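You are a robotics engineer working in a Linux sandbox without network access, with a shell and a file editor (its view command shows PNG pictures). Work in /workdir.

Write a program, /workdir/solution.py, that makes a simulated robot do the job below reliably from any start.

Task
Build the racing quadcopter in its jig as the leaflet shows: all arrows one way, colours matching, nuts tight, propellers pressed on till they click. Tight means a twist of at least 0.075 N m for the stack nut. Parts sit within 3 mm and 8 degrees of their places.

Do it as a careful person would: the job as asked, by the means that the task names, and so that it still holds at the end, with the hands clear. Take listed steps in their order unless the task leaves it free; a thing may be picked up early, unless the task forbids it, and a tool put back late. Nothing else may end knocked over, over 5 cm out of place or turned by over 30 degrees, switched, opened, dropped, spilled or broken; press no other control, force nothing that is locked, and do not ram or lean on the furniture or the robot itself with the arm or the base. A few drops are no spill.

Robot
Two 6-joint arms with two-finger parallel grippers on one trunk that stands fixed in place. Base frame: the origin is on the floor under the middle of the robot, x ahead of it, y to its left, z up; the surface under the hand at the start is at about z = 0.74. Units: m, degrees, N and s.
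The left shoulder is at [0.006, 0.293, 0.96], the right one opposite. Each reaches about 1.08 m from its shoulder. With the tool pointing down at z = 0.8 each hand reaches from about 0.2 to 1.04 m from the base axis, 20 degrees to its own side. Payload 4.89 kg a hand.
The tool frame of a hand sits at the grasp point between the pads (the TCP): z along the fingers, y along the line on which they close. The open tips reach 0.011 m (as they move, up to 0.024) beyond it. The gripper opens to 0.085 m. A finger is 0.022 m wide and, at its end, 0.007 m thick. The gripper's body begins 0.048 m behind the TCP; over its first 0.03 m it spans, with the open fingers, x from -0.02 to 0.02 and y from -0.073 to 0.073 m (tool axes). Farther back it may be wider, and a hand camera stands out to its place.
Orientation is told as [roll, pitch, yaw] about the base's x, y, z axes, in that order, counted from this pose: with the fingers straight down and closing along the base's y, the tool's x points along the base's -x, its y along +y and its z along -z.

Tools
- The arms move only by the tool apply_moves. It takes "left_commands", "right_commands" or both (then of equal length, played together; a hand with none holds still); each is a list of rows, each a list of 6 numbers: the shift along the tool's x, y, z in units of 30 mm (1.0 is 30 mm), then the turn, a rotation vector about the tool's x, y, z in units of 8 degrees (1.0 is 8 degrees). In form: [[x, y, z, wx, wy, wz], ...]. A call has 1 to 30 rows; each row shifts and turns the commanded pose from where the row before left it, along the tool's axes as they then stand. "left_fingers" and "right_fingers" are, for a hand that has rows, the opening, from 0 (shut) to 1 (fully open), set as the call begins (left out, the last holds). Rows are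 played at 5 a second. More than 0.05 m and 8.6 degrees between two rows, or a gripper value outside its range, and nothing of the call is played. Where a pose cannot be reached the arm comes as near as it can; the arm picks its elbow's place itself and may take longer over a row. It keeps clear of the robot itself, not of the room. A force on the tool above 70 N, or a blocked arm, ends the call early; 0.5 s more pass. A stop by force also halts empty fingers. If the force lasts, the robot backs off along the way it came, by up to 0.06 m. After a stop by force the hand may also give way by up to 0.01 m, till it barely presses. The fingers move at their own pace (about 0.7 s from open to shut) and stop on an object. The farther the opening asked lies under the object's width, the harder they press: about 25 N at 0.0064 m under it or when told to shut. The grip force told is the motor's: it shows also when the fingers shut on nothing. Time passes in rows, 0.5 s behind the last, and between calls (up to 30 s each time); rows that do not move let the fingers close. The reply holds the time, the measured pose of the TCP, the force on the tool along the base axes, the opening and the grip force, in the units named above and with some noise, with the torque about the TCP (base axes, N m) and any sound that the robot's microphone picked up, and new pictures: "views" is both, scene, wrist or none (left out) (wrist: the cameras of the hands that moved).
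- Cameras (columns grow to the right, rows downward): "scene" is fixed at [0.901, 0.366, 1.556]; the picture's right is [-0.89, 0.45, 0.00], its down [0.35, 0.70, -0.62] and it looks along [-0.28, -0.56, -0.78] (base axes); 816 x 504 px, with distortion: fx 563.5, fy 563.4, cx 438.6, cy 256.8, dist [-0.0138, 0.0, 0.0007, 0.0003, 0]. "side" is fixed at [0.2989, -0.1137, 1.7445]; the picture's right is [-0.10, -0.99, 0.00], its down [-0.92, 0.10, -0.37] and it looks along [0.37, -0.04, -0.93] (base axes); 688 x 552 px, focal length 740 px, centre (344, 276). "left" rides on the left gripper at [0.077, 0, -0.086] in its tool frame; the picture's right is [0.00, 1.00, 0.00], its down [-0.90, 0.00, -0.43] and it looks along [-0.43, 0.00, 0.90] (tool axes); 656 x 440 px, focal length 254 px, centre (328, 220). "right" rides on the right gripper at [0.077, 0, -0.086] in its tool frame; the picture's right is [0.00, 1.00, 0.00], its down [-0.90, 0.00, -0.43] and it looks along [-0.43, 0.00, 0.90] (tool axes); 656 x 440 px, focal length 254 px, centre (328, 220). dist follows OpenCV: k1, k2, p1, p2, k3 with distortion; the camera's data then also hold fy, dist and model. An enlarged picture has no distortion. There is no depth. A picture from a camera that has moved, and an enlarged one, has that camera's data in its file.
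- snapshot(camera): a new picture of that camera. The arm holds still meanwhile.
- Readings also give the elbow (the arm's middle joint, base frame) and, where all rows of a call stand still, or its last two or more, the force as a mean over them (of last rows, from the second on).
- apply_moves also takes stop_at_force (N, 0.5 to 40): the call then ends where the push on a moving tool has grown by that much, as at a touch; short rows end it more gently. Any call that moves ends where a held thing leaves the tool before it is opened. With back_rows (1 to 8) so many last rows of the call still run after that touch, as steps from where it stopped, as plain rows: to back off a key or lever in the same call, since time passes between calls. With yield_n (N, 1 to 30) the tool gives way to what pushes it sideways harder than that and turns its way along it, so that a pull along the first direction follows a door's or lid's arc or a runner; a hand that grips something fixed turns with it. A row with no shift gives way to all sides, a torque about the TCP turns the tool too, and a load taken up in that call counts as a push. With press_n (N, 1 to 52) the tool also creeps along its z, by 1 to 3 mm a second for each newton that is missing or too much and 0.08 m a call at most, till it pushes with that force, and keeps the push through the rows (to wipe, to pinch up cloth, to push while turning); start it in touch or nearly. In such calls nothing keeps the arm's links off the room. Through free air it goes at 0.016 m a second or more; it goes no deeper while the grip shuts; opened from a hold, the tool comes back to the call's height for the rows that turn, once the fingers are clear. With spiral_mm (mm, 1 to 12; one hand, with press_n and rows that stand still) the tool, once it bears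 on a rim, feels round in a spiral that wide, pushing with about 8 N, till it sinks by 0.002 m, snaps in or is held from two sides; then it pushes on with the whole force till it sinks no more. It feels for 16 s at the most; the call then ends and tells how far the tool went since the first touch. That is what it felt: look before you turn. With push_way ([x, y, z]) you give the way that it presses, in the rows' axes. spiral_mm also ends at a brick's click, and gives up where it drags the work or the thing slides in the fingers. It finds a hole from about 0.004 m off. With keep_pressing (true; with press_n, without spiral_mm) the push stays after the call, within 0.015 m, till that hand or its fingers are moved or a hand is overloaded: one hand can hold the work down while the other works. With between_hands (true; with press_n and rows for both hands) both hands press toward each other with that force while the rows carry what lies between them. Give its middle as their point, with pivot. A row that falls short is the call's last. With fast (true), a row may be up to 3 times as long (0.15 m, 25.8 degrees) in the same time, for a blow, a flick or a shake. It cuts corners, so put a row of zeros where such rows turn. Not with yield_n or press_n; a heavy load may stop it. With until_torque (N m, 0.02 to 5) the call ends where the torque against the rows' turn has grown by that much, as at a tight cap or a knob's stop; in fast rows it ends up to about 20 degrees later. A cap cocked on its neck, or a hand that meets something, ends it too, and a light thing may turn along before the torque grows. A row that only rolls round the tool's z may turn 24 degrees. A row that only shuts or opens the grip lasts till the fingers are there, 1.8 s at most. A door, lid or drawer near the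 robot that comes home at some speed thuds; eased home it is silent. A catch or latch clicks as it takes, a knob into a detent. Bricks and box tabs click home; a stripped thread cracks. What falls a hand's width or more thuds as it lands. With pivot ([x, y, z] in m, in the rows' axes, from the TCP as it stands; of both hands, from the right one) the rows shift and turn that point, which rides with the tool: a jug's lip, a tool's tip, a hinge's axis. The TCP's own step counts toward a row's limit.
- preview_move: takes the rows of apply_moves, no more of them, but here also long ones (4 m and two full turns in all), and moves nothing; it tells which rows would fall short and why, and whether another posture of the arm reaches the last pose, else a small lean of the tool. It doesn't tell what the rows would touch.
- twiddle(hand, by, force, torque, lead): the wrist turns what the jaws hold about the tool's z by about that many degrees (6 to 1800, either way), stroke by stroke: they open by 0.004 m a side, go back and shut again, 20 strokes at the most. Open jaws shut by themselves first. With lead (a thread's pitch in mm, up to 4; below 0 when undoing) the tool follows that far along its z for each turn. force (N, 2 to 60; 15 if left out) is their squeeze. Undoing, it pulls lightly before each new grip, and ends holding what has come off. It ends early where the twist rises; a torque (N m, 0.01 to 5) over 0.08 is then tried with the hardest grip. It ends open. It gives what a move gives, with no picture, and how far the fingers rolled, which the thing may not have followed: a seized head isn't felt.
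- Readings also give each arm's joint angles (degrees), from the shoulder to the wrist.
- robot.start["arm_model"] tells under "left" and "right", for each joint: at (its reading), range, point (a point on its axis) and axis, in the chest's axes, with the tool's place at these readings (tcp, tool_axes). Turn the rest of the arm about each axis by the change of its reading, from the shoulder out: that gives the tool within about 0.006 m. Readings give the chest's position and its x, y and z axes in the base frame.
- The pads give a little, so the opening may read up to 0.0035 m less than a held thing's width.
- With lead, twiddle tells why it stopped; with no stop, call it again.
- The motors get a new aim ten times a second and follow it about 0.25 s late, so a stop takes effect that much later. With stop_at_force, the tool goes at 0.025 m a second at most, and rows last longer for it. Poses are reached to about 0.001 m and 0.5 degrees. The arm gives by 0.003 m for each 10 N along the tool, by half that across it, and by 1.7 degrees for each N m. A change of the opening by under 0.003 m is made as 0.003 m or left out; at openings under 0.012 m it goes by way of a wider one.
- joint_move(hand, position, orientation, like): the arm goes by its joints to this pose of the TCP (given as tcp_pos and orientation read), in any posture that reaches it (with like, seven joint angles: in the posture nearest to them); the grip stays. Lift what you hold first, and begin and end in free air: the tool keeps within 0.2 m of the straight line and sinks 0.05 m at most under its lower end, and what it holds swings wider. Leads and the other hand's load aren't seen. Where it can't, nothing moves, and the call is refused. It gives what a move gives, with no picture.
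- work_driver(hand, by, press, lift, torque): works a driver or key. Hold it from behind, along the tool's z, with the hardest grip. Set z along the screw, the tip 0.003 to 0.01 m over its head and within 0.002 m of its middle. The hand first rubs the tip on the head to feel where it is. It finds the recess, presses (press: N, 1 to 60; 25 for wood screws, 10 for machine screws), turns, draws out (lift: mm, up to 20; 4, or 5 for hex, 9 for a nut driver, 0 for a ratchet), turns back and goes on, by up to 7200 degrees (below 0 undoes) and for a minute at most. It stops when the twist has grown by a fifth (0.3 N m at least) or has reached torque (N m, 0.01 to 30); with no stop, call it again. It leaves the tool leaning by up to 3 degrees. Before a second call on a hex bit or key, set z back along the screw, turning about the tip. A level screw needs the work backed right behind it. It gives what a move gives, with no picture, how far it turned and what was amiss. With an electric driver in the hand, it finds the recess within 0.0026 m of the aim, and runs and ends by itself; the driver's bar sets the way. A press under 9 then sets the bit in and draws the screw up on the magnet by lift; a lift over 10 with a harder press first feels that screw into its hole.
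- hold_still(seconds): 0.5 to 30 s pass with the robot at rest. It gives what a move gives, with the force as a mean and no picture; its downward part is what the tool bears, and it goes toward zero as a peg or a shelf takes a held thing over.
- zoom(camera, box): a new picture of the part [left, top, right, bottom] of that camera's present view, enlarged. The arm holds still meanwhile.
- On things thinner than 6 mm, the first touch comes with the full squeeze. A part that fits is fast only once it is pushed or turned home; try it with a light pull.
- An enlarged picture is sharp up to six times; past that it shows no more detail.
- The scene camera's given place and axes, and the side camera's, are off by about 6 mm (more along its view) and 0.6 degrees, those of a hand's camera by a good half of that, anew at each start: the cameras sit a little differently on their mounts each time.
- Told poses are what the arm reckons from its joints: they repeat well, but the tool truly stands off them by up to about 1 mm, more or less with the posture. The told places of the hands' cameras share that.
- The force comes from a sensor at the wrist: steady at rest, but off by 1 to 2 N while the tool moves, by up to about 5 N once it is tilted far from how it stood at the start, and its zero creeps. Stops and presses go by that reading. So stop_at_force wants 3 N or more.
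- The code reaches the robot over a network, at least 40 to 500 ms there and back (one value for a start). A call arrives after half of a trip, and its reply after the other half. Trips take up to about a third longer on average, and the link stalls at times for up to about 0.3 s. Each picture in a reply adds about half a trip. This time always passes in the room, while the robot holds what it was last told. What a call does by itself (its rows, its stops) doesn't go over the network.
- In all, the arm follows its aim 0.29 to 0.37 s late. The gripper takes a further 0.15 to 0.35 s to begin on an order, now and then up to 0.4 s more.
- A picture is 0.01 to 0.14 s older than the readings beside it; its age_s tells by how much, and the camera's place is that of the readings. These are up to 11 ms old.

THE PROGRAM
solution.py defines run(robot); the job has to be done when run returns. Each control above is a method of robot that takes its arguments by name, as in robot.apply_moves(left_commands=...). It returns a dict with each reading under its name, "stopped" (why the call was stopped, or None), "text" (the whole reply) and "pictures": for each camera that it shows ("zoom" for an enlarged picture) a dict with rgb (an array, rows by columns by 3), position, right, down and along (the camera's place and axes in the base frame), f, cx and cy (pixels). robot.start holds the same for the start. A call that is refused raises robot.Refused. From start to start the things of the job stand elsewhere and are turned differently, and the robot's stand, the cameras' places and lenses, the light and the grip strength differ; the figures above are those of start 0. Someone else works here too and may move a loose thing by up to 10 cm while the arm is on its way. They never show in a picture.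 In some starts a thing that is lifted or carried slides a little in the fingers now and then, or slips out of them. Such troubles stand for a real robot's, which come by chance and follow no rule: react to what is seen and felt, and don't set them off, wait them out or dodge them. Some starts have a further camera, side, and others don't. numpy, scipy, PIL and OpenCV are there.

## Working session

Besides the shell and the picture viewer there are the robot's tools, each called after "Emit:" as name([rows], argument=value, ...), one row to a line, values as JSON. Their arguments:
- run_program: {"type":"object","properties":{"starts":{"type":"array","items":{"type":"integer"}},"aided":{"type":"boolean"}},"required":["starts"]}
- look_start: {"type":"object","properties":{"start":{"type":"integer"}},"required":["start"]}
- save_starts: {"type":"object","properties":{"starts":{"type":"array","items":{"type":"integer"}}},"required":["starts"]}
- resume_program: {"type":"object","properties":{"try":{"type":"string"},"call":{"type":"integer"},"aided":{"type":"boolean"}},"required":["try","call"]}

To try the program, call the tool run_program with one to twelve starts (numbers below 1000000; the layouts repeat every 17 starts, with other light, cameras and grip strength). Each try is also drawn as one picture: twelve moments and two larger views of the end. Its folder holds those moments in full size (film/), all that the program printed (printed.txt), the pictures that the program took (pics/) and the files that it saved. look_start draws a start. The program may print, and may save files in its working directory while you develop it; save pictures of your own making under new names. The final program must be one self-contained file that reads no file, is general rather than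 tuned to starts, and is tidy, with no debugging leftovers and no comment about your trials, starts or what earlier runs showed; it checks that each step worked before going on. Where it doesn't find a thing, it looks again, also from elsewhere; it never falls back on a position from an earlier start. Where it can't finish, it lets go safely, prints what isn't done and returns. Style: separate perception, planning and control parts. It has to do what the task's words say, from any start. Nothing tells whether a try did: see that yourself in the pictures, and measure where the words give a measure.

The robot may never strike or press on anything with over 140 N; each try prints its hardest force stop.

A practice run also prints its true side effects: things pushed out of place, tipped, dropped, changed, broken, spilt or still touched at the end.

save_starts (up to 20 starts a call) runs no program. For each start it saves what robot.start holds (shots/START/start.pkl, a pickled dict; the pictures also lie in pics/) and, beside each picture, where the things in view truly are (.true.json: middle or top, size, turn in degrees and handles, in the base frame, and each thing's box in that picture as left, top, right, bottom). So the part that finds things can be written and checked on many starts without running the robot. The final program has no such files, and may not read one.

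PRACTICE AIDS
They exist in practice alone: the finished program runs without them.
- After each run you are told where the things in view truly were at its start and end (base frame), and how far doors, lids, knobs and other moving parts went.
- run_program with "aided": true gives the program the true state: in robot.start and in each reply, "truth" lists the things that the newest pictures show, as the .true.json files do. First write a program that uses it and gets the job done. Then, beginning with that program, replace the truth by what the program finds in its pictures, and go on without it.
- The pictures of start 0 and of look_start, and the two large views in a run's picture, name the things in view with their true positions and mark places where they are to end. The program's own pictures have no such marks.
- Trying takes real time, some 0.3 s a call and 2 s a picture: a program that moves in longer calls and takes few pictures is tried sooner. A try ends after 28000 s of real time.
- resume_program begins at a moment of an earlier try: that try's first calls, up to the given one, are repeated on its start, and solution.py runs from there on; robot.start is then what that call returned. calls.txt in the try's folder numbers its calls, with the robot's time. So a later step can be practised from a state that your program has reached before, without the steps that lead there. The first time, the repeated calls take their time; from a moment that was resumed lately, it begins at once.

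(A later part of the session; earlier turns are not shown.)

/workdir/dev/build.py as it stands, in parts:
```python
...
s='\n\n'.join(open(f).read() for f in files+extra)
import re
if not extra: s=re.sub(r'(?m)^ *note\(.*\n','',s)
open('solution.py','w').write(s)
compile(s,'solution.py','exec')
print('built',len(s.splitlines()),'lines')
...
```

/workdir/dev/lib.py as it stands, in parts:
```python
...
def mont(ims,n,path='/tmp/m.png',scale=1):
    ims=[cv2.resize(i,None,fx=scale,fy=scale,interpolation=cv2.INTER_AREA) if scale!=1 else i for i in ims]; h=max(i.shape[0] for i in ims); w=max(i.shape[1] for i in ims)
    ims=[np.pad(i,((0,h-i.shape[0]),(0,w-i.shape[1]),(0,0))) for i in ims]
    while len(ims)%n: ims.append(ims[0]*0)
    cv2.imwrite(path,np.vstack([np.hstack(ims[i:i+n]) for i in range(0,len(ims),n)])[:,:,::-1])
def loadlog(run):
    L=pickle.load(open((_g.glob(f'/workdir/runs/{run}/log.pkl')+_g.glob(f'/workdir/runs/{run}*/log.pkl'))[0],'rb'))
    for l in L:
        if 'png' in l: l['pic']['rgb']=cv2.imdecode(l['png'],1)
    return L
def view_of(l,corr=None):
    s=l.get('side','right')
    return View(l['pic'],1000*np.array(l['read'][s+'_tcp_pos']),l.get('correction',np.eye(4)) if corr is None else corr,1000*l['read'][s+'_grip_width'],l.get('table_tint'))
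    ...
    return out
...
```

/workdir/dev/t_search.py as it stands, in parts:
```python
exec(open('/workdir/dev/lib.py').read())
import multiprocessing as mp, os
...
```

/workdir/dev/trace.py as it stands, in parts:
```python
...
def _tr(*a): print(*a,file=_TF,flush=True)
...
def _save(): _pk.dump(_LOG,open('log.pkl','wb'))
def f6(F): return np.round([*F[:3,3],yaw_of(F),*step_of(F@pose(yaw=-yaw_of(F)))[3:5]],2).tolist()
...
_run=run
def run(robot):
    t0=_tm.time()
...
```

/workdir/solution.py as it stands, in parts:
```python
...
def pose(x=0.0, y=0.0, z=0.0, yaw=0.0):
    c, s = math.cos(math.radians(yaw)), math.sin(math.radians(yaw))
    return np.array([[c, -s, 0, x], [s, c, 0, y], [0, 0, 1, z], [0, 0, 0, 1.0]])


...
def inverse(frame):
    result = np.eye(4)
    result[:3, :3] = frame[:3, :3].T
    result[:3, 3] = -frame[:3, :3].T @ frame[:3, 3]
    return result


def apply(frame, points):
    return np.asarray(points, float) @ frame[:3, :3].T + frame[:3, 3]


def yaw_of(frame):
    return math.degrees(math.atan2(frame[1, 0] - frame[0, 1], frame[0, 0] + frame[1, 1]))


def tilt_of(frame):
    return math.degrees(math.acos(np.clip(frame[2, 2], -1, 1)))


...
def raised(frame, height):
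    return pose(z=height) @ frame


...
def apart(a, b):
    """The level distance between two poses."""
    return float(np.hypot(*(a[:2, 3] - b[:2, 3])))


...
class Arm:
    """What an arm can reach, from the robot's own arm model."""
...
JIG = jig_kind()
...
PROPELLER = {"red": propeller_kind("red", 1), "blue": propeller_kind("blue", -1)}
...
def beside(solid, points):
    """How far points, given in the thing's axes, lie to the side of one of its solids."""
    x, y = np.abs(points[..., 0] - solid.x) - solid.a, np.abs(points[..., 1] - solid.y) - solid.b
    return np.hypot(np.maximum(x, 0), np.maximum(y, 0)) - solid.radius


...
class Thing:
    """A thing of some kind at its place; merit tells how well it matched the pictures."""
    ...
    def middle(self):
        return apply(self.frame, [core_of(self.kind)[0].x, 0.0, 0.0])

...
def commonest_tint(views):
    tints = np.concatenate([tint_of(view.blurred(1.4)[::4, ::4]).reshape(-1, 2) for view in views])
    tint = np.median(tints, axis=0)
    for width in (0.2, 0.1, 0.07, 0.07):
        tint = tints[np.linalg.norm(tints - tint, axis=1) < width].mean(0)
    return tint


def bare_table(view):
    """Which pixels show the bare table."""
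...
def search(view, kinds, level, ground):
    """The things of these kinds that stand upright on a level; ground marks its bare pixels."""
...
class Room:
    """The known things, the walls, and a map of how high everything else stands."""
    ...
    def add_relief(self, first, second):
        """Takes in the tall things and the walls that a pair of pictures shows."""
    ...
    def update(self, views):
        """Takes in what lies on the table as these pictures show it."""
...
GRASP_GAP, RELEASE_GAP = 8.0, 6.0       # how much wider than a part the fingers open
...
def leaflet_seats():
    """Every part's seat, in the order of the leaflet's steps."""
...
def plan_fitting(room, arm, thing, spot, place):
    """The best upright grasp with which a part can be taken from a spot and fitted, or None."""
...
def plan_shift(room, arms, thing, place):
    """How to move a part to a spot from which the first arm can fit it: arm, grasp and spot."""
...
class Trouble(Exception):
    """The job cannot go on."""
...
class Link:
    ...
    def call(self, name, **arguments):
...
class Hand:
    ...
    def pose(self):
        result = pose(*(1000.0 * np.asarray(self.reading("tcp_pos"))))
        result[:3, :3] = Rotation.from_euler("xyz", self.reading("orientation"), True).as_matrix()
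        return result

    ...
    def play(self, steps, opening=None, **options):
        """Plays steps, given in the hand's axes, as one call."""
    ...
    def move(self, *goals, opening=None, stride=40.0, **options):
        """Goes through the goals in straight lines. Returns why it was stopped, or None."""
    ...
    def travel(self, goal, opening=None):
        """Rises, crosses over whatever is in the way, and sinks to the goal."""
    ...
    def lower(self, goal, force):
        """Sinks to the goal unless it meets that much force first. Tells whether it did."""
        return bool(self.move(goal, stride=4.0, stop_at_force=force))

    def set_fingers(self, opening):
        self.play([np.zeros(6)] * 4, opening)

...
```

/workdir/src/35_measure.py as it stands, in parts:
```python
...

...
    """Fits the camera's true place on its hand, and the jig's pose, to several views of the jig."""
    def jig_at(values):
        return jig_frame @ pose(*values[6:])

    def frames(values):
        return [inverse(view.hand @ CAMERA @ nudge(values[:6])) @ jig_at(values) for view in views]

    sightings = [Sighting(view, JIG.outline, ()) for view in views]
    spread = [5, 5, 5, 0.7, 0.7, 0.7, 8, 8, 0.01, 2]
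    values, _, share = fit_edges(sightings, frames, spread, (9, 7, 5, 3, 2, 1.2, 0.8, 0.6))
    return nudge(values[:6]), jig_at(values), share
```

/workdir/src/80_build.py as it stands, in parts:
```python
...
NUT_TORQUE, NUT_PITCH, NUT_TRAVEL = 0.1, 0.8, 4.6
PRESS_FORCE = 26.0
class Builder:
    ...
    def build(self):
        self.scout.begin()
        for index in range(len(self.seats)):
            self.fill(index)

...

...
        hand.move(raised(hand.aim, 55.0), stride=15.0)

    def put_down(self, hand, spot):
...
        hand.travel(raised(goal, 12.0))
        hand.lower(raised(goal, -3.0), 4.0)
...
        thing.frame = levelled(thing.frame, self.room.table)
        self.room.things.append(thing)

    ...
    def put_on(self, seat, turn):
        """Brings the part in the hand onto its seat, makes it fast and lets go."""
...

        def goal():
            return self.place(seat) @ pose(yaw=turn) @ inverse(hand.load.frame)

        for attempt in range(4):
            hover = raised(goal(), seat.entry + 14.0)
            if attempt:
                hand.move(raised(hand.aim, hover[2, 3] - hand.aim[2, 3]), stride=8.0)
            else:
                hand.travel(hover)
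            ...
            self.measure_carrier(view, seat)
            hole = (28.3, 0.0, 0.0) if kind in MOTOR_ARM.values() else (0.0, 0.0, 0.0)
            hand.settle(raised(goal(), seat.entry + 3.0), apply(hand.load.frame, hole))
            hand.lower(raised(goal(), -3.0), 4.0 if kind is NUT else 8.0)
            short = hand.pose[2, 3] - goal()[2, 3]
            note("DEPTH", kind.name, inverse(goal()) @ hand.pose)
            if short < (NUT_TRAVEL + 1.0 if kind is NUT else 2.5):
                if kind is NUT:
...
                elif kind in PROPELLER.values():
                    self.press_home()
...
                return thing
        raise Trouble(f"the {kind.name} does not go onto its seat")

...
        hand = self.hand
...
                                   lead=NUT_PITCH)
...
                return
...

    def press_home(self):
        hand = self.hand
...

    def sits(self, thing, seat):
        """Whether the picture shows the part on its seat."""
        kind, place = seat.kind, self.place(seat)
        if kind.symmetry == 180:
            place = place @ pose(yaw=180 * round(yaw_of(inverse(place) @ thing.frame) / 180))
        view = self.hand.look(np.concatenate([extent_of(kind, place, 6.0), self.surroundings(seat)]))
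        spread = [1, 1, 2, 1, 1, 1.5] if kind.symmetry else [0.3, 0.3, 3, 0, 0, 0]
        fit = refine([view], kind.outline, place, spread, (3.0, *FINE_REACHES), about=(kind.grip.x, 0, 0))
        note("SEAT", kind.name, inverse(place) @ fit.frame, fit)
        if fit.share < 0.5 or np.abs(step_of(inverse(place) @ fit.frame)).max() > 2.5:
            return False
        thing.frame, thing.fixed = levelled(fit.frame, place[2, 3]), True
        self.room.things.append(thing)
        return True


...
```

```bash
cd /workdir
python3 - <<'E'
s=open('/workdir/src/35_measure.py').read()
s=s.replace("def calibrate(views, jig_frame, height_spread):","def calibrate(views, jig_frame):").replace("8, 8, height_spread, 2]","8, 8, 0.01, 2]")
open('/workdir/src/35_measure.py','w').write(s)

s=open('/workdir/src/80_build.py').read()
old=s[s.index("    def let_go(self"):s.index("    def put_down(")]
s=s.replace(old,'''    def let_go(self, hand, thing):
        """Opens the fingers and lifts them off the part."""
        if hand.load:
            thing.frame, hand.load = hand.pose @ hand.load.frame, None
        hand.set_fingers(max(hand.width, thing.kind.grip.width + RELEASE_GAP))
        hand.move(raised(hand.aim, 55.0), stride=15.0)

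''')
s=s.replace('''        goal = spot @ inverse(hand.load.frame)
        hand.travel(raised(goal, 12.0))
        hand.lower(raised(goal, -3.0), 4.0)
        thing = self.let_go(hand)
''','''        thing, goal = hand.load.thing, spot @ inverse(hand.load.frame)
        hand.travel(raised(goal, 12.0))
        hand.lower(raised(goal, -3.0), 4.0)
        self.let_go(hand, thing)
''')
s=s.replace('''        hand, kind = self.hand, seat.kind

        def goal():''','''        hand, kind, thing = self.hand, seat.kind, self.hand.load.thing

        def goal():''')
s=s.replace('''                    self.tighten()
                elif kind in PROPELLER.values():
                    self.press_home()
                return self.let_go(hand)
''','''                    self.tighten(self.place(seat))
                elif kind in PROPELLER.values():
                    self.press_home()
                self.let_go(hand, thing)
                return thing
''')
old=s[s.index("    def tighten(self"):s.index("    def sits(")]
s=s.replace(old,'''    def tighten(self, place):
        hand = self.hand
        hand.load.thing.frame, hand.load = place, None
        for _ in range(6):
            reply = self.link.call("twiddle", hand=hand.side, by=720, force=15, torque=NUT_TORQUE,
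                                   lead=NUT_PITCH)
            hand.aim = hand.pose
            if "torque" in (reply["stopped"] or ""):
                return
            hand.move(pose(*place[:2, 3], hand.aim[2, 3], yaw_of(hand.aim)))
        raise Trouble("a stack nut does not get tight")

    def press_home(self):
        hand = self.hand
        reply = hand.play([np.zeros(6)] * 8, press_n=PRESS_FORCE)
        hand.play([np.array([0, 0, 0.3 * PRESS_FORCE, 0, 0, 0])])
        hand.aim = hand.pose
        if "heard" not in reply["text"]:
            raise Trouble("a propeller did not click")

''')
open('/workdir/src/80_build.py','w').write(s)

s=open('/workdir/dev/build.py').read()
s=s.replace("open('solution.py','w')","import re\nif not extra: s=re.sub(r'(?m)^ *note\\(.*\\n','',s)\nopen('solution.py','w')")
open('/workdir/dev/build.py','w').write(s)
s=open('/workdir/dev/trace.py').read()
s+='''def note(tag,name,F=None,fit=None):
    _tr(tag,name,f6(F) if isinstance(F,np.ndarray) and F.shape==(4,4) else F,*([f'share {fit.share:.2f}',np.round(fit.deviation,2).tolist()] if fit else []))
_run=run
def run(robot):
    t0=_tm.time()
    try: _run(robot)
    finally: _save(); _tr('real',round(_tm.time()-t0))
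'''
open('/workdir/dev/trace.py','w').write(s)
s=open('/workdir/dev/lib.py').read()
s+="def note(*a): pass\n"
open('/workdir/dev/lib.py','w').write(s)
E
python3 dev/build.py
cat > dev/t_plan.py <<'E'
"""Planner check on the run-016 surveys (leaflet taken as a wedge beside the jig)."""
exec(open('/workdir/dev/lib.py').read())
import multiprocessing as mp, os
cv2.setNumThreads(1)
def prep(n):
    L=loadlog(f'016_start{n}'); V=[view_of(l) for l in L]
    tr,tl=commonest_tint(V[:6]),commonest_tint(V[11:14])
    for i,v in enumerate(V): v.table_tint=tr if i<11 else tl
    J=search(V[8],[JIG],740.,bare_table(V[8]))[0]
    cr,Jr,sr=calibrate(V[6:11],J.frame); cl,Jl,sl=calibrate(V[14:19],Jr)
    V=[view_of(l,cr if i<11 else cl) for i,l in enumerate(L)]
    for i,v in enumerate(V): v.table_tint=tr if i<11 else tl
    room=Room(740.); J.frame=Jr; J.fixed=True; room.things.append(J)
    if n in (3,7,11):
        W=[view_of(l) for l in loadlog(f'018_start{n}')]
        for w in W: w.table_tint=commonest_tint([w])
        for a in (0,2,10): room.add_relief(W[a],W[a+1])
    else:
        nrm=np.array([math.cos(math.radians(-103)),math.sin(math.radians(-103))]); room.walls.append((nrm,Jr[:2,3]@nrm+553))
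    room.update([V[i] for i in (0,1,2,3,4,5,11,12,13)])
    s=pickle.load(open(f'/workdir/shots/{n}/start.pkl','rb'))
    return room,J,[Arm(s['arm_model'][k],s['chest position']) for k in('right','left')]
def picture(room):
    im=np.zeros((*room.SHAPE,3),'u1'); im[room.seen]=60; im[room.strange]=(200,60,60); m=room.tall>0; im[m]=np.stack([room.tall[m]*0,room.tall[m],255-room.tall[m]*.5],1).clip(0,255)
    P=np.dstack([room.places,np.full(room.SHAPE,740.)])
    for t in room.things:
        loc=apply(inverse(t.frame),P)
        for s in t.kind.solids: im[beside(s,loc)<0]=(255,255,255) if t.merit>.75 else (255,255,0)
    for nrm,off in room.walls: im[np.abs(room.places@nrm-off)<3]=(255,0,255)
    return im[70:420,100:570][::-1,::-1].copy()
def one(n):
    room,J,arms=prep(n); im=picture(room); seats=leaflet_seats(); fitted={}; out=f'{n}:'; t0=time.time()
    for i,seat in enumerate(seats):
        place=(J if seat.carrier is None else fitted[seat.carrier]).frame@seat.frame
        things=sorted([t for t in room.things if t.kind is seat.kind and not t.fixed],key=lambda t:(t.merit<.73,apart(t.frame,J.frame)))
        things=[t for t in things if t.merit>=.73] or things
        if not things: out+=f' [{i} none]'; t=Thing(seat.kind,place); room.things.append(t); g=None
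        else:
          for t in things:
            g=plan_fitting(room,arms[0],t,t.frame,place)
            if g: break
          else:
            for t in things:
                sh=plan_shift(room,arms,t,place)
                if sh: out+=f' [{i} shift {np.round(t.middle[:2])} {"RL"[sh[0] is arms[1]]} lean{tilt_of(sh[1]):.0f} d{np.hypot(*(apply(sh[2],[t.kind.grip.x,0,0])-t.middle)[:2]):.0f}]'; break
            else: out+=f' [{i} {seat.kind.name} FAIL {np.round(t.middle[:2])}]'
        t.frame=place@pose(yaw=g.turn if g else 0); t.fixed=True; fitted[i]=t
    return out+f' t{time.time()-t0:.0f}',im
if __name__=='__main__':
    with mp.Pool(2) as p: R=p.map(one,range(1,13))
    for s,_ in R: print(s)
    mont([im for _,im in R],4,scale=.8)
E
OMP_NUM_THREADS=1 python3 dev/t_plan.py
```

```text
built 1633 lines
unused: ['tilt_of', 'motor_arm_kind'] []
1: [3 shift [956.  22.] R lean30 d115] [4 shift [802. 158.] R lean10 d53] [15 shift [ 818. -229.] R lean30 d132] [19 blue propeller FAIL [ 597. -601.]] t7
2: [3 shift [977.  81.] L lean20 d172] [4 shift [842. 161.] L lean0 d91] t3
3: [3 shift [957.  84.] L lean20 d147] [4 shift [794. 116.] R lean10 d29] [5 shift [ 790. -214.] R lean0 d25] [15 shift [ 606. -593.] R lean10 d96] [18 shift [ 518. -589.] R lean20 d91] t3
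4: [3 shift [855. 117.] L lean0 d97] [4 shift [798. 157.] R lean10 d49] [5 shift [ 774. -585.] R lean10 d49] [9 shift [ 757. -257.] R lean30 d36] [15 shift [ 765. -225.] R lean30 d27] [18 red propeller FAIL [ 638. -297.]] t11
5: [3 shift [960. -79.] R lean20 d79] [15 shift [ 709. -392.] R lean30 d34] [19 shift [ 795. -694.] R lean10 d38] t4
6: [3 shift [931. 142.] L lean10 d157] [4 shift [799. 183.] L lean0 d67] [9 shift [956.  43.] R lean30 d123] [11 shift [ 513. -566.] R lean10 d82] [15 shift [ 653. -294.] R lean30 d25] t6
7: [4 shift [922.  33.] R lean20 d88] [18 shift [ 545. -637.] R lean20 d85] t2
8: [3 shift [935. 127.] L lean10 d149] [4 shift [976.  20.] R lean30 d131] [15 shift [599. -55.] R lean30 d26] t6
9: [3 shift [900.   3.] R lean10 d56] [5 shift [944. -70.] R lean20 d63] t1
10: [3 shift [902.  69.] R lean20 d87] [4 shift [808. 152.] R lean10 d56] [5 shift [ 617. -352.] R lean0 d21] [8 shift [ 750. -347.] R lean40 d25] [9 shift [968. -48.] R lean20 d94] [19 shift [ 562. -610.] R lean10 d58] t8
11: [3 shift [885.  -3.] R lean10 d40] [4 shift [906. 112.] L lean0 d118] [5 shift [ 848. -320.] R lean0 d16] t2
12: [3 shift [951.  90.] L lean10 d139] [9 shift [895. 189.] L lean0 d150] t2
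```

View /tmp/m.png

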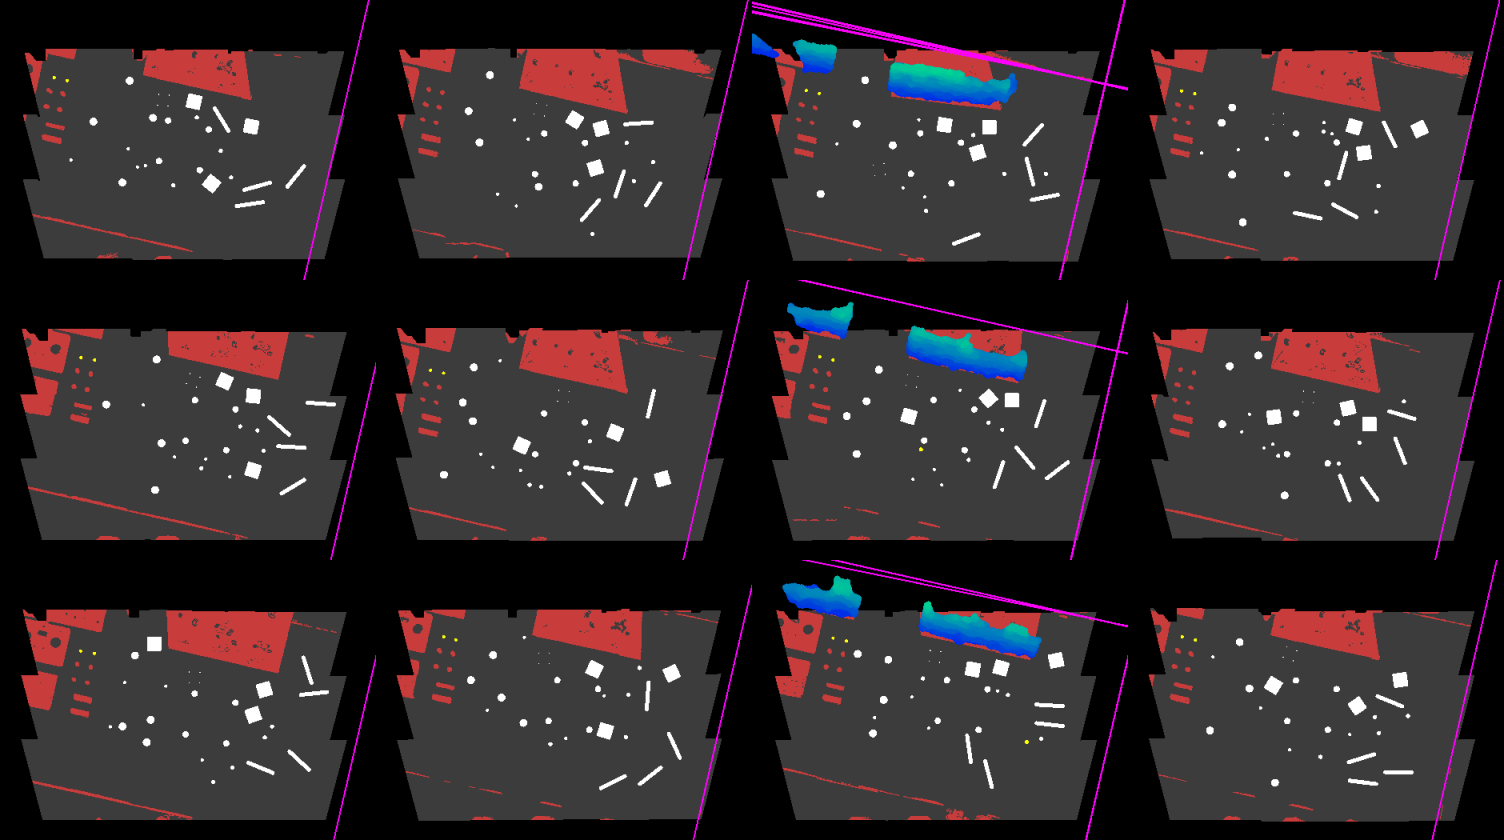

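```bash
cd /workdir && wc -l src/*.py && cat src/00_head.py src/10_geometry.py src/15_robot.py
```

```text
   13 src/00_head.py
   65 src/10_geometry.py
  124 src/15_robot.py
   86 src/20_outline.py
  204 src/25_parts.py
  157 src/30_edges.py
   41 src/35_measure.py
  150 src/40_search.py
  140 src/45_room.py
  143 src/50_plan.py
  134 src/60_hand.py
  117 src/70_scout.py
  240 src/80_build.py
 1614 total
"""Builds the racing quadcopter in its jig, step by step as the leaflet shows.

The hand cameras are calibrated on the jig and survey the table. The right hand fits every
part; a part that it cannot take as it lies is first moved to a free spot by either hand.
Parts are found by fitting their outlines to the edges in the pictures.
"""
import math
from collections import namedtuple
from functools import lru_cache

import cv2
import numpy as np
from scipy.spatial.transform import Rotation
# ======================================================================================
# Geometry: poses are 4 x 4 matrices, lengths are in mm and angles in degrees
# ======================================================================================

def pose(x=0.0, y=0.0, z=0.0, yaw=0.0):
    c, s = math.cos(math.radians(yaw)), math.sin(math.radians(yaw))
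    return np.array([[c, -s, 0, x], [s, c, 0, y], [0, 0, 1, z], [0, 0, 0, 1.0]])


def nudge(step):
    """The pose of a shift (first three numbers) and a rotation vector (last three)."""
    result = np.eye(4)
    result[:3, :3] = cv2.Rodrigues(np.radians(np.asarray(step[3:], float)))[0]
    result[:3, 3] = step[:3]
    return result


def leaning(angle):
    return nudge([0.0, 0.0, 0.0, 0.0, angle, 0.0])


def step_of(frame):
    """The inverse of nudge."""
    turn = Rotation.from_matrix(frame[:3, :3]).as_rotvec(degrees=True)
    return np.concatenate([frame[:3, 3], turn])


def inverse(frame):
    result = np.eye(4)
    result[:3, :3] = frame[:3, :3].T
    result[:3, 3] = -frame[:3, :3].T @ frame[:3, 3]
    return result


def apply(frame, points):
    return np.asarray(points, float) @ frame[:3, :3].T + frame[:3, 3]


def yaw_of(frame):
    return math.degrees(math.atan2(frame[1, 0] - frame[0, 1], frame[0, 0] + frame[1, 1]))


def tilt_of(frame):
    return math.degrees(math.acos(np.clip(frame[2, 2], -1, 1)))


def wrap(angle):
    return (angle + 180.0) % 360.0 - 180.0


def raised(frame, height):
    return pose(z=height) @ frame


def levelled(frame, z):
    return pose(frame[0, 3], frame[1, 3], z, yaw_of(frame))


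def apart(a, b):
    """The level distance between two poses."""
    return float(np.hypot(*(a[:2, 3] - b[:2, 3])))


def unit(vectors):
    return vectors / np.maximum(np.linalg.norm(vectors, axis=-1, keepdims=True), 1e-9)
# ======================================================================================
# The robot's shape
# ======================================================================================

FULL_OPENING = 85.0
MOST_ROWS = 30
ROW_UNITS = np.array([-1 / 30, 1 / 30, -1 / 30, -1 / 8, 1 / 8, -1 / 8])
PICTURE_SIZE = np.array([656, 440])
FOCAL_LENGTH = 253.8
CAMERA = np.array([[0.0, 0.9026, 0.4305, -76.75], [1.0, 0.0, 0.0, 0.0],
                   [0.0, 0.4305, -0.9026, 86.4], [0.0, 0.0, 0.0, 1.0]])


def tip_depth(opening):
    """How far the finger tips reach beyond the grasp point."""
    return math.sqrt(57.15 ** 2 - (opening / 2 - 5.0) ** 2) - 32.4


def box(x0, x1, y0, y1, z0, z1):
    low, high = np.array([x0, y0, z0], float), np.array([x1, y1, z1], float)
    return (low + high) / 2, np.abs(high - low) / 2


def placed_boxes(frame, boxes):
    return [(frame @ pose(*middle), half) for middle, half in boxes]


def finger_boxes(opening, grow=0.0):
    """Boxes round the fingers and their links, in the hand's axes."""
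    inner, tip = opening / 2, -tip_depth(opening)
    boxes = []
    for sign in (1, -1):
        boxes += [box(-11, 11, sign * inner, sign * (inner + 6.6), tip, tip + 38),
                  box(-8, 8, sign * (inner + 6), sign * (inner + 13), tip + 6, tip + 38),
                  box(-14, 14, sign * inner, sign * (inner + 32), tip + 39, tip + 62),
                  box(-20, 20, sign * min(inner, 8), sign * max(inner + 32, 66), tip + 62, 100)]
    return [(middle, half + grow) for middle, half in boxes]


def skin(boxes, gap):
    """Points on the faces of boxes, at most gap apart."""
    points = []
    for middle, half in boxes:
        steps = [np.linspace(-1, 1, math.ceil(2 * size / gap) + 1) for size in half]
        grid = np.stack(np.meshgrid(*steps), -1).reshape(-1, 3)
        points.append(middle + half * grid[np.abs(grid).max(1) == 1])
    return np.concatenate(points)


@lru_cache(maxsize=None)
def hand_skin(opening):
    """Points all over a hand and its camera, in the hand's axes."""
    fingers = finger_boxes(opening)
    body = [box(-38, 56, -43, 43, 76, 160), box(-104, -38, -17, 17, 78, 140)]
    return np.concatenate([skin(fingers[0::4] + fingers[1::4], 4.5), skin(fingers[2::4], 7.0),
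                           skin(fingers[3::4] + body, 17.0)])


class Arm:
    """What an arm can reach, from the robot's own arm model."""

    ROLL_RANGE = 165.0
    GIRTH = 52.0 * unit(skin([box(-1, 1, -1, 1, -1, 1)], 1.0))

    def __init__(self, model, chest):
        points = 1000.0 * (np.array(model["point"]) + chest)
        across = np.array(model["axis"][1])
        tcp = 1000.0 * (np.array(model["tcp"]) + chest)

        def in_plane(vector):
            return float(np.linalg.norm(vector - (vector @ across) * across))

        self.base = points[0]
        self.offset = float((points[6] - points[0]) @ across)
        self.upper, self.fore = in_plane(points[3] - points[1]), in_plane(points[4] - points[3])
        self.wrist = in_plane(points[6] - points[5]) / math.sqrt(2.0)
        self.tool = self.wrist + float(np.linalg.norm(tcp - points[6]))

    def heading(self, frame):
        """The way that the arm's plane points while the hand is at frame."""
        x, y, _ = frame[:3, 3] + self.tool * frame[:3, 2] - self.base
        aside = math.asin(np.clip(self.offset / math.hypot(x, y), -1, 1))
        return math.degrees(math.atan2(y, x) - aside)

    def roll(self, frame):
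        return wrap(yaw_of(frame) - self.heading(frame))

    def wrist_joints(self, frame):
        """The arm's plane, and in its axes the two joints between the hand and the forearm."""
        plane = pose(*self.base, self.heading(frame))
        hand = inverse(plane) @ frame
        outer = hand[:3, 3] + self.tool * hand[:3, 2]
        return plane, outer, outer - self.wrist * unit(np.cross([0.0, 1.0, 0.0], hand[:3, 2]))

    def spare(self, frame):
        """How much farther the arm could stretch at this pose; below zero it is out of reach."""
        stretch = math.hypot(*self.wrist_joints(frame)[2][::2])
        return min(self.upper + self.fore - 6.0 - stretch, stretch - 135.0)

    def links(self, frame):
        """Points round the wrist and the forearm while the hand is at frame."""
        plane, outer, inner = self.wrist_joints(frame)
        stretch = math.hypot(inner[0], inner[2])
        bend = (self.upper ** 2 + stretch ** 2 - self.fore ** 2) / (2 * self.upper * stretch)
        rise = math.atan2(inner[2], inner[0]) + math.acos(np.clip(bend, -1, 1))
        elbow = self.upper * np.array([math.cos(rise), 0.0, math.sin(rise)])
        joints = [apply(inverse(plane) @ frame, [0, 0, 160.0]), outer, inner, inner * [1, 0, 1], elbow]
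        spine = np.concatenate([np.linspace(a, b, 5) for a, b in zip(joints, joints[1:])])
        return apply(plane, (spine[:, None] + self.GIRTH).reshape(-1, 3))

    def reaches(self, frame, spare=0.0):
        return self.spare(frame) > spare and abs(self.roll(frame)) < self.ROLL_RANGE

    def path(self, start, goal, stride):
        """Poses from start to goal, with the wrist rolling the way that its joint allows."""
        def parts(frame):
            lean = frame @ pose(yaw=-yaw_of(frame))
            return np.append(step_of(lean), self.heading(frame) + self.roll(frame))

        a, b = parts(start), parts(goal)
        turn = np.linalg.norm(b[3:6] - a[3:6]) + abs(b[6] - a[6])
        count = max(1, math.ceil(np.linalg.norm(b[:3] - a[:3]) / stride), math.ceil(turn / 8.0))
        between = [a + (b - a) * (index + 1) / count for index in range(count)]
        return [nudge(values[:6]) @ pose(yaw=values[6]) for values in between]
```

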